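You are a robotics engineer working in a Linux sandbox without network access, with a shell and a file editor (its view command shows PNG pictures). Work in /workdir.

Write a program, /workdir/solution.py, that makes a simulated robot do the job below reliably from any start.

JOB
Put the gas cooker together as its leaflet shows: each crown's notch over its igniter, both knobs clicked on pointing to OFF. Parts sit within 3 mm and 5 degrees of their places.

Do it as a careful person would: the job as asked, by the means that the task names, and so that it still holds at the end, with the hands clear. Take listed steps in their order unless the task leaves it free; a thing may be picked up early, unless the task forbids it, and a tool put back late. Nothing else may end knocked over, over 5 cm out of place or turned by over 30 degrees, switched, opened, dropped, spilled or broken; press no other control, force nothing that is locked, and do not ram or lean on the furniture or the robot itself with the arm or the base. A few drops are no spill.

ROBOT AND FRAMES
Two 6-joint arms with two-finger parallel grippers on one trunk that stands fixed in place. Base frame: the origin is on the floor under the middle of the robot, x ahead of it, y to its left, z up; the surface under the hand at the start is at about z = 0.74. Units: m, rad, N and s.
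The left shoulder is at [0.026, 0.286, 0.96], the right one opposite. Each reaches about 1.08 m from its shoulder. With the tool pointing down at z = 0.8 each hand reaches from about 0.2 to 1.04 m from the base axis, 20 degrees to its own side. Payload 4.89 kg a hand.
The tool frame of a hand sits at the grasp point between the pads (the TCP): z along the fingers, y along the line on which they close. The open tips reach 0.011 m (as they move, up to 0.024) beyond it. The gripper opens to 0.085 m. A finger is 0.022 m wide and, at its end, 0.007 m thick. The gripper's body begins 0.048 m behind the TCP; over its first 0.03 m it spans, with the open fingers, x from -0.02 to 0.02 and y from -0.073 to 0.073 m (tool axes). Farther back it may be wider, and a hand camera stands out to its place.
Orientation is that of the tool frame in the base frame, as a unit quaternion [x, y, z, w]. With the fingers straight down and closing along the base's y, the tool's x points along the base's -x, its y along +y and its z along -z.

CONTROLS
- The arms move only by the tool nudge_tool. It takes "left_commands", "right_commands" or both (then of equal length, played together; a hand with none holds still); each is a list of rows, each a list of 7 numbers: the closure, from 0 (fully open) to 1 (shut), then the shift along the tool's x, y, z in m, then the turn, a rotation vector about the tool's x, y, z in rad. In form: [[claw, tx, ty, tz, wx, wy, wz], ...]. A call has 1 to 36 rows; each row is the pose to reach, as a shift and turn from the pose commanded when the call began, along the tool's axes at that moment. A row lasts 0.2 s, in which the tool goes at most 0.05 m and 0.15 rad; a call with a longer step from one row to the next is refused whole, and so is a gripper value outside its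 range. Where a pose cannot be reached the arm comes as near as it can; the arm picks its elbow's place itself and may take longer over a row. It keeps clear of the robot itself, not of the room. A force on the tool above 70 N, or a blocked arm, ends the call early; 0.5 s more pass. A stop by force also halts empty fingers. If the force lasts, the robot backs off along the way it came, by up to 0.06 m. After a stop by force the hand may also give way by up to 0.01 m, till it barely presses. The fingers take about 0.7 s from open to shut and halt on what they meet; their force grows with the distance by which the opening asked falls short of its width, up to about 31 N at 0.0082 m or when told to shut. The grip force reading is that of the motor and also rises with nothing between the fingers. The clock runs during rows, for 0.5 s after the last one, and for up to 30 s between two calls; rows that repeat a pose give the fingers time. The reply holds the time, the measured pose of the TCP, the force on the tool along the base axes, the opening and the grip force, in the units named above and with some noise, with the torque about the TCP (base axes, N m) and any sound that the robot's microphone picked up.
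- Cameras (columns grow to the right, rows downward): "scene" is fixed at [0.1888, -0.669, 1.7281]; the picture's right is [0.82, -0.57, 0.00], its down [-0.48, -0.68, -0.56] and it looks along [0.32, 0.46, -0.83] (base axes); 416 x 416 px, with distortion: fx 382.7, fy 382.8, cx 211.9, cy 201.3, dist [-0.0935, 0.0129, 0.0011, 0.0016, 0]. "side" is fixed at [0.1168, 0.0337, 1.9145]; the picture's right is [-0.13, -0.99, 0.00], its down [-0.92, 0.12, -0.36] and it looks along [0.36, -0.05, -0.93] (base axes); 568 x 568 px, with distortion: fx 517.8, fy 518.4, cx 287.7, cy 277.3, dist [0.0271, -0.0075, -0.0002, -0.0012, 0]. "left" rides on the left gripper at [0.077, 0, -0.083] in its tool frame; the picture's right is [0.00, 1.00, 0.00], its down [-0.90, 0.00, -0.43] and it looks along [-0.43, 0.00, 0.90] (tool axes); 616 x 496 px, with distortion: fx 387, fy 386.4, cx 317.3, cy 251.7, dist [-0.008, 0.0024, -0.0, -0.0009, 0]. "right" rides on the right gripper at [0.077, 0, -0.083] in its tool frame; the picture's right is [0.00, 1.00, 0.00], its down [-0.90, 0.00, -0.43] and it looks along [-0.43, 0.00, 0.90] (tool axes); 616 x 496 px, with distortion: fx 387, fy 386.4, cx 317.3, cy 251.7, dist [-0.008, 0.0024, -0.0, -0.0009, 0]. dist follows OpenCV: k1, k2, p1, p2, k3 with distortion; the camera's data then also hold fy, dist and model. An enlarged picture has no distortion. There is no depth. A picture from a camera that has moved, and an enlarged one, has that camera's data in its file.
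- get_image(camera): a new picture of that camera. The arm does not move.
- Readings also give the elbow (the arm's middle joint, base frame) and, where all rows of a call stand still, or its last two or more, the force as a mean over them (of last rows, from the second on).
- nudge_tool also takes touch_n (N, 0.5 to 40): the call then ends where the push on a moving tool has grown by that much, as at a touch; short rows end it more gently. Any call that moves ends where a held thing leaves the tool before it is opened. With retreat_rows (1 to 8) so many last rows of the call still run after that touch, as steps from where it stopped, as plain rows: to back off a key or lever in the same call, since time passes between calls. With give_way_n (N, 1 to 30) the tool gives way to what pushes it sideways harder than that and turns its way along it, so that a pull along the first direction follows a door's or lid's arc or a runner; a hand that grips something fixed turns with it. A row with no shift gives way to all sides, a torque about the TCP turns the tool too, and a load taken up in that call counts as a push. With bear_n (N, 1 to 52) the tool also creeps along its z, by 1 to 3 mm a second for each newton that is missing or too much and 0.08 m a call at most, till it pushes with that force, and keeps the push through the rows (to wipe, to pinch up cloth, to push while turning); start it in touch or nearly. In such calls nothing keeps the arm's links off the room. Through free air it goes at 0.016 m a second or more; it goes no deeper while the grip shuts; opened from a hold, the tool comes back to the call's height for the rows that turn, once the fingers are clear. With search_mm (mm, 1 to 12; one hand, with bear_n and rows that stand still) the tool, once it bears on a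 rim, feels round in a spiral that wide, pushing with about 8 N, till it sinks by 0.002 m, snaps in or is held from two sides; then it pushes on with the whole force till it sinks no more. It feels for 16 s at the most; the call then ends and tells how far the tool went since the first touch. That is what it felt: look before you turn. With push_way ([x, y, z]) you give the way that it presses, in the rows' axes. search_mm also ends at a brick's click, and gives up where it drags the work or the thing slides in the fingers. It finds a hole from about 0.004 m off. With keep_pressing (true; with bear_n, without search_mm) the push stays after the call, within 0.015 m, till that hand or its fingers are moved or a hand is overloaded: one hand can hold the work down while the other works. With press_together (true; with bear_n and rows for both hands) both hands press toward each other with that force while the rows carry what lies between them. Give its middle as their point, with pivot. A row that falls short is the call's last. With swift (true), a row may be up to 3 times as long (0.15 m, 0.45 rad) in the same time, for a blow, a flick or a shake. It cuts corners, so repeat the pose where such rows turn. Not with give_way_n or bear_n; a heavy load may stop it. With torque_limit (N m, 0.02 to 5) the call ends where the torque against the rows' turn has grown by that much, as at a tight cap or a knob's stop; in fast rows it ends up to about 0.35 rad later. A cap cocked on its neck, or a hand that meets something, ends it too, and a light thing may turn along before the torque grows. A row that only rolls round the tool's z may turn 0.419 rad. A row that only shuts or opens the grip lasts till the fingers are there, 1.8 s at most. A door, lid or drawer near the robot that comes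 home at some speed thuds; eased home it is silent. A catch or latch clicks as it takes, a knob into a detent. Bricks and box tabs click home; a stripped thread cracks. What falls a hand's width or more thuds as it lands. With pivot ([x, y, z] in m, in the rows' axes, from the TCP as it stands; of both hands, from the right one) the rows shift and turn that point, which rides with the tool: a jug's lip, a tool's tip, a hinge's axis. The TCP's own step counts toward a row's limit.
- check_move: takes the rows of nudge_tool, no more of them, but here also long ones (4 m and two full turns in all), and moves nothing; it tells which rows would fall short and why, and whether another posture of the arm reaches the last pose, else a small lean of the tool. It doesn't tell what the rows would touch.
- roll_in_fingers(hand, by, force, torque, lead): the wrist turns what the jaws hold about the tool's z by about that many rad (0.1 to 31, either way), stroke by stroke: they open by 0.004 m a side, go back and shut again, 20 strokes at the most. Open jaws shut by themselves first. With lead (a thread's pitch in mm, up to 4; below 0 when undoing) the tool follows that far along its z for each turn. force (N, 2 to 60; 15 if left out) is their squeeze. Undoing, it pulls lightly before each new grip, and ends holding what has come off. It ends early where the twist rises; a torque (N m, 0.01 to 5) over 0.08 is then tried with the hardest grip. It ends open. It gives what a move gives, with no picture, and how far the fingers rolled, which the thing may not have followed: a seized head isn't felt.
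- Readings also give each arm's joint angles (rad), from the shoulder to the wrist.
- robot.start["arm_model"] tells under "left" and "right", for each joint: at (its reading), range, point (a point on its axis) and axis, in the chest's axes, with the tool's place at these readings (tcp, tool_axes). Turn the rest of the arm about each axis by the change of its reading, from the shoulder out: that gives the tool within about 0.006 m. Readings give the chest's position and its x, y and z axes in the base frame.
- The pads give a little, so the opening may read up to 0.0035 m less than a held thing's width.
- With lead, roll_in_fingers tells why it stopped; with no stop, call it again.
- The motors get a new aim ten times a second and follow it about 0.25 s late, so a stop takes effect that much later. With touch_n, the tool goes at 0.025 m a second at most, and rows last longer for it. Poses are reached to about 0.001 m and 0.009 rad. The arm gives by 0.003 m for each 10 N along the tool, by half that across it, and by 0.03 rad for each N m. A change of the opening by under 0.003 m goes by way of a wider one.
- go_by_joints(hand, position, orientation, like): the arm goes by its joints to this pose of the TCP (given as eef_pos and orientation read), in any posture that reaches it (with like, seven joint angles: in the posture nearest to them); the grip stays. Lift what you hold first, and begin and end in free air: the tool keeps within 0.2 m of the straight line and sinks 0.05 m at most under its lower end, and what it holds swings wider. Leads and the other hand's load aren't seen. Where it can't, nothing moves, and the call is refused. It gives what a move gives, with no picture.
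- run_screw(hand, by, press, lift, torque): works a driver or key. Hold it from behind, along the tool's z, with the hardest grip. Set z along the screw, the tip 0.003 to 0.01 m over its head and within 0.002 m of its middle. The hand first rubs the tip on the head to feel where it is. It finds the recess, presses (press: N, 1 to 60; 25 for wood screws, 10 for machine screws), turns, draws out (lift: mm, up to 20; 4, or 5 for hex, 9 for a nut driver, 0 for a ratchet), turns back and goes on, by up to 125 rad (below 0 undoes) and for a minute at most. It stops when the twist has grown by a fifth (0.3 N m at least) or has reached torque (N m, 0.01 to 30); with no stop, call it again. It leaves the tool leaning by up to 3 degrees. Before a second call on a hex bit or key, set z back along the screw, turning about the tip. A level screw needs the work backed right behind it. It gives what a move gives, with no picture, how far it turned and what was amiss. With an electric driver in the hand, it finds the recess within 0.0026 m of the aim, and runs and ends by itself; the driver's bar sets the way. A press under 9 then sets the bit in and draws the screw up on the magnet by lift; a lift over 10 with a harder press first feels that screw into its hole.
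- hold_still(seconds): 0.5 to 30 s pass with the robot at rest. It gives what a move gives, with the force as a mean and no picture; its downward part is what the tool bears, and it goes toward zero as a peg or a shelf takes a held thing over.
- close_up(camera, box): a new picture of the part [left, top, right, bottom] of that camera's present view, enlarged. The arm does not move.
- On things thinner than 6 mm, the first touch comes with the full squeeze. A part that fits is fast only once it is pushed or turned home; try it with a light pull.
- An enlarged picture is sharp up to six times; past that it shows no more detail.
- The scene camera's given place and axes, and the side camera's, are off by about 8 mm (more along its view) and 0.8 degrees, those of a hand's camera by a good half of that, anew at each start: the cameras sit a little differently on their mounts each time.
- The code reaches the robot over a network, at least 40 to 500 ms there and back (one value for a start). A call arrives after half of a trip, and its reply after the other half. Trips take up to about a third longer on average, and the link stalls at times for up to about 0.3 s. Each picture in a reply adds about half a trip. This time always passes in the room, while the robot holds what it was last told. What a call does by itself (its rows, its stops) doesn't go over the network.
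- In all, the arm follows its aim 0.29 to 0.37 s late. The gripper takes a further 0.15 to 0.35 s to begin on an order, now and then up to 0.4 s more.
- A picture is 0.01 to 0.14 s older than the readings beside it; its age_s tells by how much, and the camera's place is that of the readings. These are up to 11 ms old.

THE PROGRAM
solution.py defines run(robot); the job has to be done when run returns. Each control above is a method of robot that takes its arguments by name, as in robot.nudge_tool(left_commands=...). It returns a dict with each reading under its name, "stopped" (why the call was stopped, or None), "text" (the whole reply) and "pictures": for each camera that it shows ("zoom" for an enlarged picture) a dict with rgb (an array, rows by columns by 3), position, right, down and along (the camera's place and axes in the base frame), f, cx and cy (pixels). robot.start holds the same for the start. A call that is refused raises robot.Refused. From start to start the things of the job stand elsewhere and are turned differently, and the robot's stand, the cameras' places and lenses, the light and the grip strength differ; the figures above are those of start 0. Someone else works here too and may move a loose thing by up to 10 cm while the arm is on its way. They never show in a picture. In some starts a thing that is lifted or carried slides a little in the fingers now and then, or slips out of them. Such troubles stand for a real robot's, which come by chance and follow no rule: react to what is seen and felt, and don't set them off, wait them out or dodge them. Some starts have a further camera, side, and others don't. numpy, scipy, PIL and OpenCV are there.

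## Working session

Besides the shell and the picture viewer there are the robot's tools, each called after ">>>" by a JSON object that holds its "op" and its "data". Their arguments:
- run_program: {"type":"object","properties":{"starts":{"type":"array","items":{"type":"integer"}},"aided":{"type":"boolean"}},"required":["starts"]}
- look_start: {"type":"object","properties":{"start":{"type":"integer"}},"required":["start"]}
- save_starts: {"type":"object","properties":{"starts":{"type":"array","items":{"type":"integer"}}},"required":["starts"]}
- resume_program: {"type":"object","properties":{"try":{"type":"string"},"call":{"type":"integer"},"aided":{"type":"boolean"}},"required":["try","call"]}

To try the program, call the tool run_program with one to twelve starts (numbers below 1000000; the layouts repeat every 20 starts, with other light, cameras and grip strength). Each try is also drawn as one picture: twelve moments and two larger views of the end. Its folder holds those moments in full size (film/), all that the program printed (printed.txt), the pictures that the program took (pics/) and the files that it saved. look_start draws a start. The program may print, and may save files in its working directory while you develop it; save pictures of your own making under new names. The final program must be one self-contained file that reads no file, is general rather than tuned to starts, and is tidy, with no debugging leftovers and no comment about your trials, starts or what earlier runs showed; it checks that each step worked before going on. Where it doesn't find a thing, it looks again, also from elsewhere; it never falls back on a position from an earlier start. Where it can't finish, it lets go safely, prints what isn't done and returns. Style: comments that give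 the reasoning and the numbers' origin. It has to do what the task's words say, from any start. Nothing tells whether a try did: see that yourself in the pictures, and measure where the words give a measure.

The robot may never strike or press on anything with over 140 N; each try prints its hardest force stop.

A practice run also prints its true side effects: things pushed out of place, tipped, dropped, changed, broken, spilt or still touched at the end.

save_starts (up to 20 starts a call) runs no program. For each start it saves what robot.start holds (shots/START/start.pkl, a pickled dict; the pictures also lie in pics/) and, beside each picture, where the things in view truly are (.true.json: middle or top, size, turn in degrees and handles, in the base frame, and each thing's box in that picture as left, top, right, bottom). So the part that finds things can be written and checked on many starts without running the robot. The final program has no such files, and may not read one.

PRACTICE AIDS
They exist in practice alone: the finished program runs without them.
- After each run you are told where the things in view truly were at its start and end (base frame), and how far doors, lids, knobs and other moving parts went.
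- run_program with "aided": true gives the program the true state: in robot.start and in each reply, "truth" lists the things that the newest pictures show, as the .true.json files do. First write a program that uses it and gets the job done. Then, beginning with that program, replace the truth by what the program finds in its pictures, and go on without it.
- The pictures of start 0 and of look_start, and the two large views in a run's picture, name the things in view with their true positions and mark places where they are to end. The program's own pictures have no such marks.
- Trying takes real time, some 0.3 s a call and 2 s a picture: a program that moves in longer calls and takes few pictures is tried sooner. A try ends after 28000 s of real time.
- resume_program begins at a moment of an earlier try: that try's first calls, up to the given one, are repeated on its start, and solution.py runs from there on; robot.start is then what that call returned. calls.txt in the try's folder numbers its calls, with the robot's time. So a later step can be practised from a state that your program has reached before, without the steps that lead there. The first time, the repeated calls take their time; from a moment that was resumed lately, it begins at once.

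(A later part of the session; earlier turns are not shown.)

```bash
cd /workdir && cat src/c_view.py src/d_find.py
```

```text
# ---------------------------------------------------------------------------
# Pictures, and fitting shapes to their edges
# ---------------------------------------------------------------------------

def lightness(rgb):
    """Low only on black things: the blue boards count as light even in shadow."""
    return rgb.max(axis=-1) + 1.5 * np.maximum(rgb[..., 2] - rgb[..., 0], 0)


def brassiness(rgb):
    """About 0.5 on brass, under 0.25 on the cream plate and the table."""
    return np.maximum(np.minimum(rgb[..., 0], rgb[..., 1]) - rgb[..., 2], 0) / (rgb.max(axis=-1) + 12)


# How well the colours just inside and outside an edge suit each type of edge; 1 is certain.
CUES = {'dark': lambda inner, outer: np.log((lightness(outer) + 8) / (lightness(inner) + 8)) / 0.6,
        'brass': lambda inner, outer: (brassiness(inner) - np.maximum(brassiness(outer), 0.1)) / 0.2,
        'hub': lambda inner, outer: (brassiness(outer) - np.maximum(brassiness(inner), 0.1)) / 0.2,
        'any': lambda inner, outer: norm(outer - inner) / (norm(outer + inner) / 2 + 40) / 0.25}


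class View:
    """A hand camera's picture, freed of distortion, with the place it was taken from."""

    def __init__(self, picture, tool, mount, opening):
        self.tool, self.nominal = tool, tool @ CAMERA_ON_TOOL
        self.focal = np.array([picture['f'], picture.get('fy', picture['f'])])
        self.centre = np.array([picture['cx'], picture['cy']])
        self.opening = opening
        rgb = np.asarray(picture['rgb'], np.float32)
        self.size = np.array(rgb.shape[1::-1])
        if 'dist' in picture:
            lens = np.diag([*self.focal, 1.0])
            lens[:2, 2] = self.centre
            maps = cv2.initUndistortRectifyMap(lens, np.asarray(picture['dist'], float), None, lens,
                                               rgb.shape[1::-1], cv2.CV_32FC1)
            rgb = cv2.remap(rgb, *maps, cv2.INTER_LINEAR, borderMode=cv2.BORDER_REPLICATE)
        self.rgb = cv2.GaussianBlur(rgb, (0, 0), 0.6)
        self.features = {}
        self.set_mount(mount)

    def set_mount(self, mount):
        """Take in how the camera truly sits (a pose in its stated frame), and mask the fingers."""
        self.pose = self.nominal @ mount
        self.eye = self.pose[:3, 3]
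        self.hidden = np.zeros(self.size[::-1], np.uint8)
        self.cover(self.hidden, [apply(self.tool, piece) for piece in gripper_hulls(self.opening)])
        self.hidden = cv2.dilate(self.hidden, np.ones((7, 7), np.uint8))
        self.hidden[:3] = self.hidden[-3:] = self.hidden[:, :3] = self.hidden[:, -3:] = 1
        self.blocked = self.hidden

    def without(self, hulls):
        """The same picture, in which no edge or feature counts where these things show."""
        mask = np.zeros_like(self.hidden)
        self.cover(mask, hulls)
        view = copy.copy(self)
        view.blocked = self.hidden | cv2.dilate(mask, np.ones((5, 5), np.uint8))
        return view

    def cover(self, mask, hulls):
        for hull in hulls:
            outline = cv2.convexHull(np.clip(self.project(hull), -2000, 2000).astype(np.float32))
            cv2.fillConvexPoly(mask, np.round(outline * 16).astype(np.int32), 1, shift=4)

    def local(self, points, pose=None):
        pose = self.pose if pose is None else pose
        return (np.asarray(points) - pose[:3, 3]) @ pose[:3, :3]

    def project(self, points, pose=None):
        local = self.local(points, pose)
        return local[..., :2] / np.maximum(local[..., 2:], 0.01) * self.focal + self.centre

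    def scale(self, point):
        """Pixels to the metre at a point."""
        return self.focal[0] / max(self.local(point)[2], 0.01)

    def ray(self, pixels):
        flat = (np.asarray(pixels) - self.centre) / self.focal
        return np.concatenate([flat, np.ones_like(flat[..., :1])], axis=-1) @ self.pose[:3, :3].T

    def on_level(self, pixels, z):
        ray = self.ray(pixels)
        return self.eye + ray * (z - self.eye[2]) / np.minimum(ray[..., 2:], -0.05)

    def lookup(self, mask, pixels):
        at = np.clip(np.round(pixels).astype(int), 0, self.size - 1)
        return mask[at[..., 1], at[..., 0]]

    def sees(self, points):
        return self.lookup(self.hidden, self.project(points)) == 0

    def sample(self, pixels):
        pixels = np.asarray(pixels, np.float32)
        grid = pixels.reshape(-1, pixels.shape[-2], 2)
        colours = cv2.remap(self.rgb, grid, None, cv2.INTER_LINEAR, borderMode=cv2.BORDER_REPLICATE)
        return colours.reshape(*pixels.shape[:-1], 3)

    def colours(self, points):
        return self.sample(self.project(points))

    def feature(self, name):
        """A map, from 0 to 1, of dark patches, dark wires, brass or edges."""
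        if name not in self.features:
            if name == 'brass':
                level = (brassiness(self.rgb) - 0.25) / 0.15
            elif name == 'edge':
                soft = np.log(cv2.GaussianBlur(self.rgb, (0, 0), 0.8) + 30)
                level = norm(np.hypot(*np.gradient(soft, axis=(0, 1)))) / 0.06 - 0.3
            else:
                # Dark against its surroundings: closing wipes out what is narrower than a cap, or a wire.
                span = (0.075 if name == 'dark' else 0.012) * self.focal[0] / max(self.eye[2] - TABLE - 0.05, 0.1)
                light = lightness(self.rgb) + 8
                around = cv2.morphologyEx(light, cv2.MORPH_CLOSE, np.ones((int(span) | 1,) * 2, np.uint8))
                level = np.log(around / light) / 0.6 - 0.3
            self.features[name] = np.clip(level, 0, 1).astype(np.float32)
        return self.features[name]

    def edge_field(self, name, blur):
        """The edges round a feature, smeared by blur (pixels), as the cosine and sine of twice their normal's angle."""
        down, right = np.gradient(np.log(cv2.GaussianBlur(self.rgb, (0, 0), 1.0) + 30), axis=(0, 1))
        field = np.dstack([(right ** 2 - down ** 2).sum(axis=2), (2 * right * down).sum(axis=2)])
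        weight = self.feature('edge') * cv2.dilate(self.feature(name), np.ones((5, 5), np.uint8)) * (self.blocked == 0)
        # An edge is about 3 px wide, so this leaves a lone one at about 1 whatever the blur.
        return cv2.GaussianBlur(field * (weight / (norm(field) + 1e-9))[..., None], (0, 0), blur) * max(blur * 2.5 / 3, 1)


def outline_of(view, points, spacing):
    """Evenly spaced points on the outline of a convex piece, and the outward normals in the picture."""
    pixels = view.project(points)
    order = cv2.convexHull(pixels.astype(np.float32), returnPoints=False).ravel()
    order = np.append(order, order[0])
    steps = np.diff(pixels[order], axis=0)
    lengths = norm(steps) + 1e-9
    ends = np.cumsum(lengths)
    along = np.linspace(0, ends[-1], int(np.clip(ends[-1] / spacing, 12, 200)), endpoint=False)
    edge = np.searchsorted(ends, along, side='right')
    left = ((ends[edge] - along) / lengths[edge])[:, None]
    normals = steps[edge, ::-1] * [1, -1] / lengths[edge, None]
    return left * points[order[edge]] + (1 - left) * points[order[edge + 1]], normals


def contours(shape, pose, view):
    """The edges a thing would show: a list of (cue, points, normals), and the share of them in sight."""
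    hulls = [apply(pose, hull) for hull in shape.hulls]
    covered = np.zeros_like(view.hidden)
    if len(hulls) > 1:
        view.cover(covered, hulls)
    points, normals = map(np.vstack, zip(*(outline_of(view, hull, 4.0) for hull in hulls)))
    free = view.lookup(covered, view.project(points) + 2.5 * normals) == 0
    edges = [(shape.cue, points[free], normals[free])]
    eye = apply(inverse(pose), view.eye)
    for points, tangents, side, cue in shape.marks:
        z = points[0, 2]
        if side * (eye[2] - z) < 0.2 * norm(eye):
            continue
        if cue == 'brass' and np.cross(tangents[0], Z) @ eye > 0.1 * norm(tangents[0]) * norm(eye):
            continue    # this wall of the notch is in sight, and as yellow as the face beside it
        if shape.kind == 'pan' and 0 < z < shape.height:
            # The floor shows only where the line of sight passes inside the rim.
            at_rim = points + (eye - points) * (shape.height - z) / (eye[2] - z)
            inside = norm(at_rim[:, :2]) < shape.width / 2 - 4 * MM
            points, tangents = points[inside], tangents[inside]
        along = view.project(apply(pose, points + 0.01 * tangents)) - view.project(apply(pose, points))
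        edges.append((cue, apply(pose, points), -side * along[:, ::-1] * [1, -1] / (norm(along)[:, None] + 1e-12)))
    shown = []
    for cue, points, normals in edges:
        keep = view.lookup(view.blocked, view.project(points)) == 0
        if keep.any():
            shown.append((cue, points[keep], normals[keep]))
    return shown, sum(len(e[1]) for e in shown) / max(sum(len(e[1]) for e in edges), 1)


def match_edges(view, cue, points, normals, reach):
    """Look along each normal for the best edge within reach (pixels); give its offset and quality."""
    steps = np.arange(-np.ceil(reach) - 2, np.ceil(reach) + 2.1, 0.5)
    profile = view.sample(view.project(points)[:, None] + steps[None, :, None] * normals[:, None])
    # Blur mixes light, not picture values: undo the gamma, or dark things come out too small.
    light = (profile / 255) ** 2
    slope = norm(light[:, 2:] - light[:, :-2])
    before, peak, after = slope[:, 2:-4], slope[:, 3:-3], slope[:, 4:-2]
    quality = np.clip(CUES[cue](profile[:, :-8], profile[:, 8:]), 0, None)
    # A true edge holds much of the contrast in its steepest pixel; a soft shadow or grain does not.
    quality *= (peak >= before) & (peak > after) & (peak > 0.22 * norm(light[:, 8:] - light[:, :-8]))
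    steps = steps[4:-4]
    merit = np.tanh(0.7 * quality) * np.sqrt(norm(profile[:, 5:-3] - profile[:, 3:-5])) / (1 + (steps / reach) ** 2)
    best = np.arange(len(points)), merit.argmax(axis=1)
    bend = np.minimum(before[best] - 2 * peak[best] + after[best], -1e-9)
    return steps[best[1]] + 0.25 * np.clip((before[best] - after[best]) / bend, -1, 1), np.minimum(quality[best], 1)


def gather(shape, pose, view, reach):
    """All edge matches of a thing in a view: points, normals, offsets, qualities; and the share in sight."""
    edges, share = contours(shape, pose, view)
    if not edges:
        return None, 0.0
    reach = np.clip(reach * view.scale(pose[:3, 3]), 1.5, 40)
    rows = [(points, normals, *match_edges(view, cue, points, normals, reach)) for cue, points, normals in edges]
    return [np.concatenate(column) for column in zip(*rows)], share


def spread(shifts, turns, axes=np.eye(3)):
    """How far a thing may plausibly lie from a guess (mm and degrees along three axes), as a weight matrix."""
    both = np.kron(np.eye(2), axes)
    return both @ np.diag(np.concatenate([np.multiply(shifts, MM), np.multiply(turns, DEG)]) ** -2.0) @ both.T


FIXED = 1e-3
FREE = spread((50, 50, 50), (60, 60, 60))
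LEVEL = spread((50, 50, 50), (FIXED, FIXED, 60))
FLAT = spread((50, 50, FIXED), (FIXED, FIXED, 60))
NEAR = spread((4, 4, 4), (6, 6, 12))
SIDEWAYS = spread((1000, 1000, 1), (FIXED, FIXED, FIXED))


def fit(shape, pose, views, reaches, prior=FREE):
    """Move a thing till its edges lie on the pictures' edges.

    reaches: how far (mm) to look for edges in each round.
    prior: the spread of the given pose.
    """
    moved = np.zeros(6)
    for reach in reaches:
        centre = apply(pose, shape.middle)
        rows, offsets, qualities, widths = [], [], [], []
        for view in views:
            found, _ = gather(shape, pose, view, reach * MM)
            if found is None:
                continue
            points, normals, offset, quality = found
            local = view.local(points)
            across = normals * view.focal / local[:, 2:]
            pull = np.column_stack([across, -(across * local[:, :2]).sum(axis=1) / local[:, 2]]) @ view.pose[:3, :3].T
            rows.append(np.hstack([pull, np.cross(points - centre, pull)]))
            offsets.append(offset)
            qualities.append(quality)
            widths.append(np.full(len(offset), max(0.3 * reach * MM * view.scale(centre), 0.5)))
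        if not rows:
            break
        rows, offsets, qualities, widths = map(np.concatenate, (rows, offsets, qualities, widths))
        # A round thing's turn about its own axis cannot be seen, so it is held still.
        damping = np.zeros((6, 6))
        damping[3:, 3:] = np.outer(pose[:3, 2], pose[:3, 2]) * (0 if shape.period else 1e8)
        damping += np.diag([1e3] * 3 + [3.0] * 3)
        step = np.zeros(6)
        for slack in (3, 1.5, 1, 1):
            weights = qualities / (1 + ((offsets - rows @ step) / (slack * widths)) ** 2) ** 2 / (4 * widths ** 2)
            weighted = rows.T * weights
            step = np.linalg.solve(weighted @ rows + prior + damping, weighted @ offsets - prior @ moved)
        pose = shift(step[:3]) @ turned(pose, step[3:], centre)
        moved += step
    return pose


def agreement(shape, pose, view):
    """The share (0 to 1) of a thing's edges in sight that the picture bears out, and the share in sight."""
    found, share = gather(shape, pose, view, 0.8 * MM)
    if found is None:
        return 0.0, 0.0
    slack = max(0.4 * MM * view.scale(pose[:3, 3]), 1.0)
    return float(np.mean(found[3] * np.exp(-0.5 * (found[2] / slack) ** 2))), share


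# ---------------------------------------------------------------------------
# Finding things
# ---------------------------------------------------------------------------

def sweep(shape, views, level, count):
    """The likeliest places of a thing standing upright at a level: a list of (score, pose)."""
    cell = 2 * MM if shape.width < 0.2 else 4 * MM
    height = level + np.median(shape.on[:, 2])
    corners = np.vstack([view.eye + np.clip(view.on_level(view.size * [(0, 0), (0, 1), (1, 0), (1, 1)], height) - view.eye, -0.4, 0.4)
                         for view in views])
    xs, ys = (np.arange(corners[:, k].min(), corners[:, k].max(), cell) for k in (0, 1))
    ground = xs[None, :, None] * X + ys[:, None, None] * Y + height * Z
    total = sights = np.zeros(ground.shape[:2], np.float32)
    for view in views:
        pixels = view.project(ground).astype(np.float32)
        soft = cv2.GaussianBlur(view.feature(shape.feature), (0, 0), 0.7 * cell * view.focal[0] / max(view.eye[2] - height, 0.1))
        seen = view.lookup(view.blocked, pixels) == 0
        total, sights = total + cv2.remap(soft, pixels, None, cv2.INTER_LINEAR) * seen, sights + seen
    plan = total / np.maximum(sights, 1)
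    # Turning steps that move the outermost point by about 6 mm.
    turns = [0.0] if shape.period in (0, 2 * np.pi) else np.arange(0, shape.period, 12 * MM / shape.width)
    half = int(norm(shape.off[:, :2]).max() / cell) + 2
    scores = []
    for angle in turns:
        kernel = np.zeros((2 * half + 1,) * 2, np.float32)
        for points, sign in ((shape.on, 1), (shape.off, -1)):
            at = np.round(apply(turn(Z * angle), points) / cell).astype(int) + half
            np.add.at(kernel, (at[:, 1], at[:, 0]), sign / len(points))
        scores.append(cv2.filter2D(plan, -1, kernel, borderType=cv2.BORDER_CONSTANT))
    best, which = np.max(scores, axis=0), np.argmax(scores, axis=0)
    found = []
    for _ in range(count):
        row, column = np.unravel_index(best.argmax(), best.shape)
        found.append((best[row, column], shift([*ground[row, column, :2], level]) @ turn(Z * turns[which[row, column]])))
        cv2.circle(best, (int(column), int(row)), int(0.3 * shape.width / cell), -1, -1)
    return found


def point_the_way(shape, pose, views):
    """Turn a crown or knob so that x runs along its notch or stripe; also give how clearly that shows."""
    points, aside = shape.pointer
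    if pose[2, 2] < 0 and shape.kind == 'crown':
        points = points - 14 * MM * Z
    angles = np.arange(0, 2 * np.pi, 3 * DEG)
    turns = Rotation.from_rotvec(angles[:, None] * Z).as_matrix()
    total, count = np.zeros(len(angles)), np.zeros(len(angles))
    for view in views:
        values, seen = [], True
        for offset in (0, -1, 1):
            places = apply(pose, np.einsum('aij,pj->api', turns, points + offset * aside))
            colours = view.colours(places)
            # The stripe is lighter than the ridge beside it; the notch is less yellow than the ring.
            signal = lightness(colours) if shape.kind == 'knob' else 1 / (4 + brassiness(colours) * lightness(colours))
            values.append(np.log(signal + 8 * (shape.kind == 'knob')))
            seen = seen & view.sees(places)
        contrast = np.clip(values[0] - np.maximum(values[1], values[2]), -1, 1.5)
        total += (contrast * seen).mean(axis=1)
        count += seen.mean(axis=1)
    clarity = ndimage.gaussian_filter1d(total / np.maximum(count, 0.7), 1.5, mode='wrap')
    return pose @ turn(Z * angles[clarity.argmax()]), clarity.max()


def support(shape, pose, views):
    """How well the views together bear a pose out (0 to 1), and how many whole sights of it that rests on."""
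    found = np.array([agreement(shape, pose, view) for view in views])
    return (found[:, 0] @ found[:, 1]) / max(found[:, 1].sum(), 0.3), found[:, 1].sum()


def settle(shape, pose, views, reach=6, prior=FREE):
    """Fit a thing from a guess within about reach (mm); give its support and pose."""
    reaches = [r for r in (9, 6, 4, 3, 2) if r <= reach]
    pose = fit(shape, pose, views, reaches, prior)
    if shape.pointer:
        pointed, clarity = point_the_way(shape, pose, views)
        if clarity > 0.25 and (reach > 3 or pointed[:3, 0] @ pose[:3, 0] < np.cos(10 * DEG)):
            pose = pointed
    pose = fit(shape, pose, views, (2, 1.5, 1, 0.7, 0.7), prior)
    return support(shape, pose, views)[0], pose


def examine(shape, guess, views):
    """Fit a thing found by the rough search, both level and tipped; give its support and pose."""
    level = settle(shape, guess, views, 6, LEVEL)
    trials = [settle(shape, level[1], views, 4, FREE)]
    if 0.25 < max(level[0], trials[0][0]) < 0.6 and shape.width < 0.07:
        centre = apply(level[1], shape.middle)
        trials += [settle(shape, turned(level[1], axis * 28 * DEG, centre), views, 4, FREE)
                   for axis in heading(np.arange(5) * 72 * DEG)]
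    tipped = max(trials, key=lambda trial: trial[0])
    # A shadow's edge can pass for a small tilt, so a tilt has to be clearly the better account.
    return tipped if tipped[0] > level[0] + (0.1 if shape.kind == 'cap' else 0.03) else level


def sight_sockets(cooker, view, reach):
    """The sockets that show clearly: their middles on the cooker, and in the picture."""
    points, pixels = [], []
    for at in SOCKETS:
        pose = cooker @ shift(at)
        if not view.sees(apply(pose, SOCKET.middle)):
            continue
        pose = fit(SOCKET, pose, [view], [r for r in (9, 6, 4, 2, 1, 1) if r <= reach], SIDEWAYS)
        match, share = agreement(SOCKET, pose, view)
        if match > 0.55 and share > 0.75:
            points.append(at + SOCKET.middle)
            pixels.append(view.project(apply(pose, SOCKET.middle)))
    return np.reshape(points, (-1, 3)), np.reshape(pixels, (-1, 2))


def calibrate(cooker, views):
    """Find a hand camera's true mount together with the cooker's pose, from the sockets seen in several views.

    Gives the mount, the cooker's pose and the mean miss in pixels (None if too few sockets show).
    """
    def unpack(values):
        return shift(values[:3]) @ turn(values[3:6]), shift(values[6:9]) @ turned(cooker, Z * values[9])

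    def misses(values):
        mount, pose = unpack(values)
        rows = [view.project(apply(pose, points), view.nominal @ mount) - pixels
                for view, (points, pixels) in zip(views, sights)]
        # The mount is stated to be off by about 5 mm and half a degree; a miss is about 0.3 px.
        return np.concatenate([np.concatenate(rows).ravel(), 0.3 * values[:3] / 0.005, 0.3 * values[3:6] / 0.01])

    values = np.zeros(10)
    for reach in (9, 4, 2):
        sights = [sight_sockets(unpack(values)[1], view, reach) for view in views]
        if sum(len(points) >= 3 for points, _ in sights) < 3:
            return np.eye(4), cooker, None
        values = optimize.least_squares(misses, values, loss='soft_l1', f_scale=0.5, x_scale=0.01).x
        for view in views:
            view.set_mount(unpack(values)[0])
    return *unpack(values), np.abs(misses(values)[:-6]).mean()


def face_cooker(cooker, views):
    """The sockets look the same after half a turn; the brass spindles tell which side is the front."""
    def brass_on_spindles(pose):
        spindles = apply(pose, [at + SPINDLE_OFFSET + Z * z * MM for at in BURNER_AT.values() for z in (8, 11, 14)])
        return sum((view.lookup(view.feature('brass'), view.project(spindles)) * view.sees(spindles)).sum() for view in views)
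    return max((cooker, cooker @ turn(Z * np.pi)), key=brass_on_spindles)


def over_cooker(cooker, points, margin=0.0):
    x, y, _ = apply(inverse(cooker), points).T
    return (x > BODY[0][0] - margin) & (x < BODY[0][1] + margin) & (np.abs(y) < BODY[1][1] + margin)


def belief(shape, pose, views, cooker):
    """How sure it is (0 to 1) that this part lies there: by its edges, its pointer and its height."""
    match, sights = support(shape, pose, views)
    if shape.kind == 'knob' and pose[2, 2] < 0.4:
        match *= 0.9    # its stripe is turned away, and can vouch for nothing
    elif shape.pointer:
        match *= np.clip(0.5 + point_the_way(shape, pose, views)[1], 0.5, 1)
    lowest = apply(pose, shape.corners)[:, 2].min() - cooker[2, 3]
    highest_rest = 0.06 if over_cooker(cooker, pose[:3, 3], shape.width / 2) else 0.02 - PLATE_HEIGHT
    lowest_rest = 0 if over_cooker(cooker, pose[:3, 3], -shape.width / 2) else -PLATE_HEIGHT
    astray = max(lowest - highest_rest, lowest_rest - lowest, 0)
    return match * min(0.5 + 0.4 * sights, 1) * np.exp(-(astray / 0.015) ** 2)


def candidates(shape, views, cooker, near=None, within=np.inf):
    """Places where a part may lie, on the table or on the cooker: a list of (belief, pose), best first.

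    A tipped part fits an upright model badly, so a clear mark in the rough search also counts for a little.
    """
    seeds = []
    for view in views:
        for level, on_top in ((5 * MM - PLATE_HEIGHT, False), (8 * MM, True)):
            seeds += [(score, pose) for score, pose in sweep(shape, [view], cooker[2, 3] + level, 6)
                      if over_cooker(cooker, pose[:3, 3], 0.02 if on_top else 0) == on_top
                      and (near is None or norm(pose[:2, 3] - near[:2]) < within)]
    seeds.sort(key=lambda seed: -seed[0])
    tried, found = [], []
    for score, guess in seeds:
        if score < max(0.5 * seeds[0][0], 0.08) or len(tried) >= 12:
            break
        if any(norm(guess[:3, 3] - place) < 0.012 for place in tried):
            continue
        tried.append(guess[:3, 3])
        seeing = [view for view in views if view.sees(apply(guess, shape.on)).mean() > 0.5]
        seeing = sorted(seeing, key=lambda view: norm(view.eye - guess[:3, 3]))[:3]
        if seeing:
            pose = examine(shape, guess, seeing)[1]
            found.append(max((belief(shape, pose, seeing, cooker), pose), (0.2 + 0.2 * score, guess), key=lambda option: option[0]))
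    found.sort(key=lambda candidate: -candidate[0])
    return [(sure, pose) for k, (sure, pose) in enumerate(found)
            if all(norm(pose[:2, 3] - better[:2, 3]) > shape.width / 3 for _, better in found[:k])]


def skeleton_fit(shape, axes, middles, views, fields):
    """For many poses at once: how well a part's skeleton runs along the edges in the views' edge fields."""
    points, tangents = (np.vstack([mark[k] for mark in shape.skeleton]).astype(np.float32) for k in (0, 1))
    sides = np.concatenate([np.full(len(mark[0]), mark[2]) for mark in shape.skeleton])
    total = weight = 0
    for view, field in zip(views, fields):
        local_axes = (view.pose[:3, :3].T @ axes).astype(np.float32)
        origins = view.local(middles).astype(np.float32)
        at = local_axes @ (points - shape.middle).astype(np.float32).T + origins[..., None]
        along = local_axes @ tangents.T
        flat = at[:, :2] / np.maximum(at[:, 2:], 0.02)
        dx, dy = (along[:, :2] - flat * along[:, 2:]).transpose(1, 0, 2)
        found = cv2.remap(field, *(flat[:, k] * np.float32(view.focal[k]) + np.float32(view.centre[k]) for k in (0, 1)),
                          cv2.INTER_NEAREST)
        match = (found[..., 0] * (dy * dy - dx * dx) - found[..., 1] * 2 * dx * dy) / (dx * dx + dy * dy + 1e-12)
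        # A drum's edge is on the outline where just one of the two faces that meet there is in sight.
        eyes = shape.middle - np.einsum('nij,ni->nj', local_axes, origins)
        end_shows = sides * (eyes[:, 2:] - points[:, 2]) > 0
        wall_shows = eyes[:, :2] @ points[:, :2].T > (points[:, :2] ** 2).sum(axis=1)
        shows = (sides == 0) | (end_shows != wall_shows)
        total, weight = total + (np.clip(match, 0, 1) * shows).sum(axis=1), weight + shows.sum(axis=1)
    return total / np.maximum(weight, 1)


def tumble(shape, point, views, terrain, count=30000, keep=120, brood=24):
    """The likeliest poses of a part that lies anyhow near a point.

    Many poses are strewn there, resting about on the terrain; the best are then
    jiggled, less and less, while the edges they are matched with get sharper.
    """
    dice = np.random.default_rng(0)
    tilts = np.where(dice.random(count) < 0.6, dice.uniform(0, 45 * DEG, count), np.arccos(dice.uniform(-1, 1, count)))
    tilts = np.where(dice.random(count) < 0.2, np.pi - tilts, tilts)
    spins = dice.uniform(0, 2 * np.pi, (2, count))
    axes = Rotation.from_euler('zxz', np.column_stack([spins[0], tilts, spins[1]])).as_matrix()
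    middles = point + dice.normal(0, max(0.015, shape.width / 4.5), (count, 3))
    feet = np.einsum('nij,pj->npi', axes, np.vstack([mark[0] for mark in shape.skeleton]) - shape.middle) + middles[:, None]
    middles[:, 2] += terrain.depth(feet, terrain.tight) + dice.uniform(-10 * MM, 20 * MM, count)
    for share in (1, 0.7, 0.5, 0.35):
        blur = share * np.clip(shape.width / 20, 4 * MM, 7 * MM)
        fields = [view.edge_field(shape.feature, blur * view.scale(point)) for view in views]
        if len(axes) > keep:
            best = np.argsort(-skeleton_fit(shape, axes, middles, views, fields))[:keep]
            axes, middles = axes[best], middles[best]
        for _ in range(2):
            sizes = np.linspace(0, blur, brood)[:, None, None]
            jolts = (sizes * dice.normal(0, 2.4 / shape.width, (brood, keep, 3))).reshape(-1, 3)
            axes = Rotation.from_rotvec(jolts).as_matrix() @ np.tile(axes, (brood, 1, 1))
            middles = (middles + sizes * dice.normal(0, (0.8, 0.8, 2), (brood, keep, 3))).reshape(-1, 3)
            scores = skeleton_fit(shape, axes, middles, views, fields).reshape(brood, keep)
            best = scores.argmax(axis=0) * keep + np.arange(keep)
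            axes, middles = axes[best], middles[best]
    distinct = []
    for k in np.argsort(-scores.max(axis=0)):
        if all(norm(middles[k] - middles[j]) > 0.01 or abs(axes[k, :, 2] @ axes[j, :, 2]) < np.cos(15 * DEG) for j in distinct):
            distinct.append(k)
    return [frame(axes[k], middles[k]) @ shift(-shape.middle) for k in distinct[:8]]


def flipped(shape, pose):
    """The pose in which a part shows nearly the same outline, but lies the other way up."""
    return pose @ turned(np.eye(4), X * np.pi, Z * np.median(np.vstack([mark[0] for mark in shape.skeleton])[:, 2]))


def spigot_shows(shape, pose, views):
    """Whether a cap or crown that is taken to lie face down has the ring of shade at its spigot's wall."""
    radius, length = shape.spigot
    depths = []
    for view in views:
        end, face, *wall = (np.log(8 + view.colours(apply(pose, circle((radius + out) * MM, share * length * MM, 36))).mean(axis=-1))
                            for out, share in ((-2, 0), (4.5, 1), (0.3, 0.4), (0.3, 0.7), (1, 1)))
        depths.append(np.clip(np.minimum(end, face) - np.min(wall, axis=0), 0, 0.4).mean())
    # The wall is darker than the faces beside it by a tenth or more; a plain face varies by a fiftieth.
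    return np.mean(depths) > 0.06


def make_out(shape, guess, views, cooker, terrain):
    """Fit a part near a rough guess, whichever way up it lies: (belief, pose)."""
    middle = apply(guess, shape.middle)
    pose = examine(shape, shift(middle - shape.middle) @ turn(Z * yaw_of(guess)), views)[1]
    sure = belief(shape, pose, views, cooker)
    if sure < 0.65:
        # The skeleton leaves open which way up it is, and how a knob's ridge runs.
        spins = np.arange(4 if shape.kind == 'knob' else 1) * np.pi / 4
        poses = [settle(shape, way @ turn(Z * spin), views, 4)[1] for rough in tumble(shape, middle, views, terrain)
                 for way in (rough, flipped(shape, rough)) for spin in spins]
        # Among so many, one may beat the plain account by chance, hence the handicap.
        sure, pose = max([(sure, pose)] + [(belief(shape, other, views, cooker) - 0.04, other) for other in poses],
                         key=lambda option: option[0])
    if shape.spigot and abs(pose[2, 2]) > 0.5:
        face_down = pose[2, 2] < 0
        if spigot_shows(shape, pose if face_down else flipped(shape, pose), views) != face_down:
            pose = settle(shape, flipped(shape, pose), views, 4)[1]
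    return sure, pose
```

```bash
cd /workdir && cat src/e_hand.py src/f_plan.py
```

```text
# ---------------------------------------------------------------------------
# Moving a hand
# ---------------------------------------------------------------------------

class Trouble(Exception):
    """A step did not go as meant; the part is looked for and tried again."""


class Missing(Exception):
    """A thing was not found, however it was looked for; the job cannot go on."""


class Dropped(Trouble):
    """The part has left the fingers, about at this point."""

    def __init__(self, shape, point):
        super().__init__(f'the {shape.name} slipped out of the fingers')
        self.shape, self.point = shape, point


class Hand:
    """One arm with its gripper and camera. The newest readings are shared by both hands."""

    def __init__(self, robot, readings, name):
        self.robot, self.readings, self.name = robot, readings, name
        self.side = 1 if name == 'left' else -1
        self.closure = 0.0
        self.mount = np.eye(4)
        self.cooker = None      # the cooker's pose as this hand measures it
        self.load = None        # (shape, pose in the tool frame) of what it holds
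        self.heard = ''         # the sounds during its moves
        # The arm is of the common six-joint type with three parallel joints; its lengths come from the model.
        model = robot.start['arm_model'][name]
        point = np.array(model['point']) + robot.start['chest position']
        across = np.array(model['axis'][1])

        def in_plane(vector):
            return norm(vector - across * (vector @ across))

        self.base = point[0]
        self.offset = (point[6] - point[0]) @ across
        self.span = in_plane(point[3] - point[1]) + in_plane(point[4] - point[3])
        self.knuckle = abs((point[6] - point[4]) @ model['axis'][5])
        self.flange = abs(np.subtract(model['tcp'], model['point'][5]) @ model['axis'][6])
        self.roll_limit = model['range'][6][1]

    def reading(self, key):
        return self.readings[f'{self.name}_{key}']

    @property
    def pose(self):
        return frame(Rotation.from_quat(self.reading('orientation')).as_matrix(), self.reading('eef_pos'))

    @property
    def opening(self):
        return max(self.reading('gripper_width'), 0.0)

    @property
    def clicked(self):
        """A knob snaps as it takes and pops as it comes off."""
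        return self.heard.rfind('snap') > self.heard.rfind('pop')

    def posture(self, tool):
        """For a tool pose: the arm's bearing, the last joint's angle, the share of the arm's
        full stretch that it takes, and the middles of the three wrist joints."""
        wrist = tool[:3, 3] - self.flange * tool[:3, 2]
        out = wrist - self.base
        bearing = np.arctan2(out[1], out[0]) - np.arcsin(np.clip(self.offset / norm(out[:2]), -1, 1))
        across = heading(bearing + np.pi / 2)
        ahead = np.cross(tool[:3, 2], across)
        ahead /= norm(ahead) + 1e-9
        roll = np.arctan2(ahead @ tool[:3, 1], -ahead @ tool[:3, 0])
        second = wrist - self.knuckle * ahead
        first = second - self.offset * across
        return bearing, -roll, norm(first - self.base) / self.span, np.array([wrist, second, first])

    def split(self, tool):
        """A tool's orientation as a lean from straight down and a turn about the vertical. The turn
        is counted the way the last joint has to go, so that a path never runs into that joint's stop."""
        lean = swing(-Z, tool[:3, 2])
        twist = yaw_of(turn(-lean) @ tool @ inverse(DOWN))
        bearing, roll = self.posture(tool)[:2]
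        return lean, bearing + roll + wrap(twist - bearing - roll)

    def between(self, start, end, shares):
        """Tool poses on the way from one to another; what is held goes in a straight line."""
        pivot = apply(self.load[1], self.load[0].middle) if self.load else np.zeros(3)
        first, last = ([*apply(tool, pivot), *np.hstack(self.split(tool))] for tool in (start, end))
        steps = [np.add(first, share * np.subtract(last, first)) for share in shares]
        return [shift(step[:3]) @ turn(step[3:6]) @ turn(Z * step[6]) @ DOWN @ shift(-pivot) for step in steps]

    def play(self, poses, **options):
        """Send one call of rows, one for each pose. Gives why it stopped, or None."""
        start = self.pose
        back = inverse(start)
        rows = [[float(value) for value in (self.closure, *(back @ pose)[:3, 3], *rotation_vector((back @ pose)[:3, :3]))]
                for pose in poses]
        try:
            reply = self.robot.nudge_tool(**{self.name + '_commands': rows}, **options)
        except self.robot.Refused as refusal:
            raise Trouble(f'a move was refused ({refusal})') from None
        self.readings.update(reply)
        self.heard += str(reply.get('heard', ''))
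        stopped = reply['stopped']
        if self.load and ('left the tool' in (stopped or '') or self.opening < 1.5 * MM):
            (shape, held), self.load = self.load, None
            first, last = (apply(tool @ held, shape.middle) for tool in (start, self.pose))
            # The arm goes on for about two rows after the loss.
            raise Dropped(shape, last + (first - last) * min(0.06 / (norm(first - last) + 1e-9), 1))
        return stopped

    def move(self, *targets, step=0.04, **options):
        """Go through tool poses in rows of at most step (m). Gives why it stopped, or None."""
        poses = []
        for start, end in zip((self.pose,) + targets, targets):
            fine = self.between(start, end, np.linspace(0, 1, 9))
            legs = [inverse(a) @ b for a, b in zip(fine, fine[1:])]
            # A row may turn 0.15 rad; gentler rows turn less as well.
            rows = 8 * max(max(norm(leg[:3, 3]) / step, norm(rotation_vector(leg[:3, :3])) / min(0.13, 5 * step)) for leg in legs)
            poses += self.between(start, end, np.linspace(0, 1, int(rows) + 2)[1:])
        # Two rows at rest let the arm settle, so that the reading also holds for a picture.
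        poses += poses[-1:] * 2
        while poses:
            # A call takes 36 rows, and a rotation vector is only unique below half a turn.
            turns = [norm(rotation_vector(self.pose[:3, :3].T @ pose[:3, :3])) for pose in poses[:36]]
            count = next((k for k, angle in enumerate(turns) if angle > 2.9), len(turns))
            stopped = self.play(poses[:count], **options)
            poses = poses[count:]
            if stopped:
                return stopped
            if poses and norm(poses[0][:3, 3] - self.pose[:3, 3]) > 0.049:
                return 'it fell short'
        return None

    def open_to(self, opening):
        """Set the fingers while standing still; 0 grips with full force."""
        self.closure = float(np.clip(1 - opening / FULL_OPENING, 0, 1))
        self.play([self.pose] * 3)

    def look(self):
        """A picture, placed by the pose reading: that is truer than the place the picture comes with."""
        picture = self.robot.get_image(camera=self.name)['pictures'][self.name]
        return View(picture, self.pose, self.mount, self.opening)


# ---------------------------------------------------------------------------
# Choosing grips and paths
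# ---------------------------------------------------------------------------

BOARD = 8 * MM      # the thickness of the boards on which most parts lie
EASY, BLOCKED, HOPELESS = 7, 15, 60     # marks on the scale of awkwardness


class Terrain:
    """How high things stand over each spot of the table; floor is the level of the ground nearby, if known."""

    CELL, CORNER = 2 * MM, np.array([0.0, -1.0])

    def __init__(self, table, hulls, floor=0.0):
        self.table, floor = table, max(table, floor) + MM
        heights = np.full((1000, 650), floor, np.float32)
        for hull in sorted(hulls, key=lambda hull: hull[:, 2].max()):
            outline = cv2.convexHull(np.round((hull[:, :2] - self.CORNER) / self.CELL).astype(np.int32))
            cv2.fillConvexPoly(heights, outline, float(max(hull[:, 2].max(), floor)))
        self.tight = cv2.dilate(heights, np.ones((3, 3), np.uint8))
        # With 10 mm to spare all round, and as if there were a board everywhere.
        self.roomy = np.maximum(cv2.dilate(heights, cv2.getStructuringElement(cv2.MORPH_ELLIPSE, (11, 11))), table + BOARD)

    def depth(self, points, heights):
        """How far the deepest point is under a height map; below zero it is clear by that much."""
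        at = np.clip(np.round((points[..., :2] - self.CORNER) / self.CELL).astype(int), 0, np.array(heights.shape[::-1]) - 1)
        return (heights[at[..., 1], at[..., 0]] - points[..., 2]).max(axis=-1)


class Grip:
    """A way to hold a part: the tool's pose in the part's frame, the width it closes on,
    the opening to approach and let go with, and how much worse than the best way it is."""

    def __init__(self, tip, axes, width, spare, penalty=0.0):
        self.width, self.opening, self.penalty = width * MM, min((width + spare) * MM, FULL_OPENING), penalty
        self.tool = shift(np.asarray(tip) * MM) @ axes @ shift(-Z * finger_reach(self.width))

    @property
    def points(self):
        return hand_points(self.opening, self.width)


SPINS = [turn(Z * angle) for angle in np.arange(0, 360, 10) * DEG]


@functools.lru_cache(None)
def fitting_grips(shape):
    """The grips that are good enough to fit a part with. The finger tips' places are given in mm."""
    width = shape.width / MM
    if shape.kind == 'pan':
        # Wider than the gripper opens, so its 3.5 mm wall is pinched, with the fingers at the wall's slant.
        return [Grip(apply(spin, (width / 2 - 6.6, 0, 6)), spin @ turn(Y * 21 * DEG) @ roll @ DOWN, 3.5, 9.5)
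                for spin in SPINS for roll in SPINS[9::18]]
    if shape.kind == 'crown':
        # The tips stay above the ring's lower edge, and the fingers leave the notch in sight.
        return [Grip((0, 0, 12.5), spin @ DOWN, width, 16, abs(spin[1, 0]) + 0.3 * (spin[0, 0] < 0)) for spin in SPINS]
    if shape.kind == 'cap':
        return [Grip((0, 0, 7.3), spin @ DOWN, width, 16) for spin in SPINS]
    if shape.kind == 'grid':
        # By a pan support, as near the middle as the cap allows; best with the camera over the middle.
        return [Grip(apply(spin, (45, 0, 41)), spin @ roll @ DOWN, 5.5, 18, penalty)
                for spin in SPINS[::9] for roll, penalty in zip(SPINS[::18], (0, 3))]
    # The ridge lines a knob up between the pads; round the base will do where the ridge is out of reach.
    return ([Grip((0, 0, 17.5), spin @ DOWN, 10, 16) for spin in SPINS[::18]]
            + [Grip((0, 0, 7), spin @ DOWN, width, 14, 4) for spin in SPINS])


def swung_grips(contact, axes, width, pitches, inset=0.0):
    """Grips that close along y of these axes on one point, with the fingers swung about that line.

    The point lies well within the pads or, to keep them off the ground or a wall, near their end or a
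    corner; inset moves it along the part's axis toward the hand.
    """
    swings = [axes @ turn(Y * pitch * DEG) @ roll @ DOWN for pitch in pitches for roll in SPINS[::18]]
    return [Grip(contact - inset * swung[2, 2] * Z + apply(swung, (aside, 0, depth)), swung, width, spare, penalty)
            for swung in swings
            for aside, depth, spare, penalty in ((0, 8, 16, 0.5), (0, 4, 16, 1.5), (-7, 4, 16, 2.5), (7, 4, 16, 2.5), (0, 6, 7, 3))]


@functools.lru_cache(None)
def rescue_grips(shape):
    """Grips for a part that lies awkwardly; they serve to lay it down better."""
    width = shape.width / MM
    if shape.kind == 'pan':
        # From below, across the 24 mm ring, with one finger in the hole.
        families = [(apply(spin, (width / 2 - 12.7, 0, 1.5)), spin @ SPINS[9], 23.4, (145, 180, 215)) for spin in SPINS]
    elif shape.kind == 'grid':
        # By a support from above or outside; from below, where a support leaves the frame at 13 degrees.
        families = [(apply(spin, (48, 0, 52)), spin, 5.5, range(-40, 90, 20)) for spin in SPINS[::9]]
        families += [(apply(spin, (67, 0, 34)), spin @ turn(-Y * 13 * DEG) @ SPINS[9], 5.5, range(135, 230, 15))
                     for spin in SPINS[::9]]
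    else:
        # Across the drum between its two rings, from any side.
        top, bottom = (mark[0][0, 2] / MM for mark in shape.skeleton)
        families = [(Z * (top + bottom) / 2, spin, width, range(0, 360, 15), (top - bottom) / 4) for spin in SPINS[:18]]
    return fitting_grips(shape) + [grip for family in families for grip in swung_grips(*family)]


def look_alikes(shape, pose):
    """The poses in which a part is fitted equally well."""
    return [pose @ turn(Z * angle) for angle in np.arange(0, 2 * np.pi - 0.01, shape.period or 15 * DEG)]


def awkwardness(hand, tool, points, terrain):
    """The cost of a tool pose: about 1 if all is well, and 20 if the hand is 4 mm into something."""
    bearing, roll, stretch, joints = hand.posture(tool)
    points = np.vstack([apply(tool, points), wrist_points(joints)])
    cost = 0.1 * roll ** 2 + 100 * max(abs(roll) - hand.roll_limit + 0.5, 0) ** 2
    # Folded to under 0.18 of its stretch, the arm meets its own shoulder.
    cost += 4000 * max(0.26 - stretch, stretch - 0.9, 0) ** 2
    # Leaning is awkward, and most of all along the parallel joints, where the wrist locks.
    cost += 2 * (1 + tool[2, 2]) + 100 * max(abs(tool[:3, 2] @ heading(bearing + np.pi / 2)) - 0.8, 0)
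    cost += 20 * np.clip(terrain.depth(points, terrain.tight) / (4 * MM), 0, 5)
    cost += 2 * np.clip(terrain.depth(points, terrain.roomy) / (10 * MM) + 0.5, 0, 1)
    # The table ends about 0.65 m to each side of the cooker, where a wall may stand,
    # and the leaflet leans back from about 0.21 m behind its middle.
    x, y, _ = (points - apply(hand.cooker, PLATE.mean(axis=0))).T
    behind = x - 0.20 - 0.7 * np.minimum(points[:, 2] - terrain.table, 0.3)
    return cost + 400 * max(np.abs(y).max() - 0.61, 0) + 400 * behind[np.abs(y) < 0.26].max(initial=0)


def least(options):
    """The option whose first entry, its cost, is lowest."""
    return min(options, key=lambda option: option[0], default=(np.inf, None))


def best_placing(hand, shape, held, goal, points, terrain):
    """The least awkward of a goal's look-alikes for a part held so: (cost, pose of the part)."""
    return least((awkwardness(hand, pose @ inverse(held), points, terrain), pose) for pose in look_alikes(shape, goal))


def best_resting(hand, shape, held, spots, points, terrain, limit=np.inf):
    """How to lay a part that is held so on one of these (cost, spot) pairs: (cost, pose of the part).

    It is laid as nearly upright as the tool can lean. Let go at a tilt
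    of up to about 70 degrees, a part tips the rest of the way by itself.
    """
    righting = swing(inverse(held)[:3, 2], -Z)
    lean, best = norm(righting), (limit, None)
    for tilt in np.array([0, 15, 30, 45, 55, 62, 68, 75, 85]) * DEG:
        risk = 3 * tilt + 20 * max(tilt - 65 * DEG, 0)
        if lean - tilt > 82 * DEG or tilt > lean or risk > best[0]:
            continue
        for spin in SPINS[::2]:
            pose = spin @ turn(righting * tilt / max(lean, 1e-9))
            pose = shift(-apply(pose, shape.middle) * [1, 1, 0] - apply(pose, shape.corners)[:, 2].min() * Z) @ pose
            best = least([best] + [(risk + cost + awkwardness(hand, shift(spot) @ pose @ inverse(held), points, terrain),
                                    shift(spot) @ pose) for cost, spot in spots if risk + cost < best[0]])
    return best


def picking_costs(hand, pose, grips, terrain, failed):
    """The grips that come from above, cheapest first: (cost, grip). Tool poses that failed before are shunned."""
    options = []
    for grip in grips:
        tool = pose @ grip.tool
        if tool[2, 2] < -np.cos(60 * DEG):
            repeats = sum(np.all(np.less(gap(tool, other), (0.012, 25 * DEG))) for other in failed)
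            options.append((grip.penalty + 6 * repeats + awkwardness(hand, tool, grip.points, terrain), grip))
    return sorted(options, key=lambda option: option[0])


def grip_for_fitting(hand, shape, pose, goal, terrain, failed):
    """The fitting grip that is least awkward both where the part lies and where it goes: (cost, grip)."""
    options = picking_costs(hand, pose, fitting_grips(shape), terrain, failed)
    if not shape.period:
        return least(options)   # a round part can be turned to suit any grip
    placings = {grip: best_placing(hand, shape, inverse(grip.tool), goal, grip.points, terrain)[0] for grip in fitting_grips(shape)}
    return least((cost + placings[grip] - min(placings.values()), grip) for cost, grip in options)


def grip_for_resting(hand, shape, pose, spots, terrain, failed, limit=np.inf):
    """The grip with which a part is best picked up and laid down: (cost, grip)."""
    best, slants = (limit, None), set()
    for cost, grip in picking_costs(hand, pose, rescue_grips(shape), terrain, failed):
        # Grips at the same slant to the part's axis lay it down alike.
        slant = tuple(np.round(grip.tool[2, :3], 1))
        if cost < min(best[0], HOPELESS) and slant not in slants:
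            slants.add(slant)
            resting, pose = best_resting(hand, shape, inverse(grip.tool), spots, grip.points, terrain, best[0] - cost)
            if pose is not None:
                best = cost + resting, grip
    return best


def route(hand, target, terrain):
    """Tool poses that lead to a target in an arch over whatever stands on the way."""
    points, spare = hand_points((1 - hand.closure) * FULL_OPENING, hand.opening), 20 * MM
    if hand.load:
        shape, held = hand.load
        points = np.vstack([hand_points(hand.opening, hand.opening), apply(held, np.vstack([shape.corners, shape.on]))])
        spare = 12 * MM
    shares = np.linspace(0, 1, 60)
    path = hand.between(hand.pose, target, shares)
    lifts = np.array([max(terrain.depth(np.vstack([apply(pose, points), wrist_points(hand.posture(pose)[3])]), terrain.roomy) + spare, 0)
                      for pose in path])
    # The arch is the taut string over the lifts that are needed.
    arch = [0]
    while arch[-1] < len(path) - 1:
        k = arch[-1]
        slopes = (lifts[k + 1:] - lifts[k]) / (shares[k + 1:] - shares[k])
        arch.append(len(path) - 1 - slopes[::-1].argmax())
    return *(shift(Z * lifts[k]) @ path[k] for k in arch if lifts[k] > 0), target


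def camera_pose(eye, pitch, yaw=0.0):
    """The tool pose that puts the camera at a point, looking pitch ahead of straight down."""
    axes = turn(Z * yaw) @ turn(Y * (CAMERA_LEAN - pitch)) @ DOWN
    return shift(eye) @ axes @ shift(-CAMERA_ON_TOOL[:3, 3])
```

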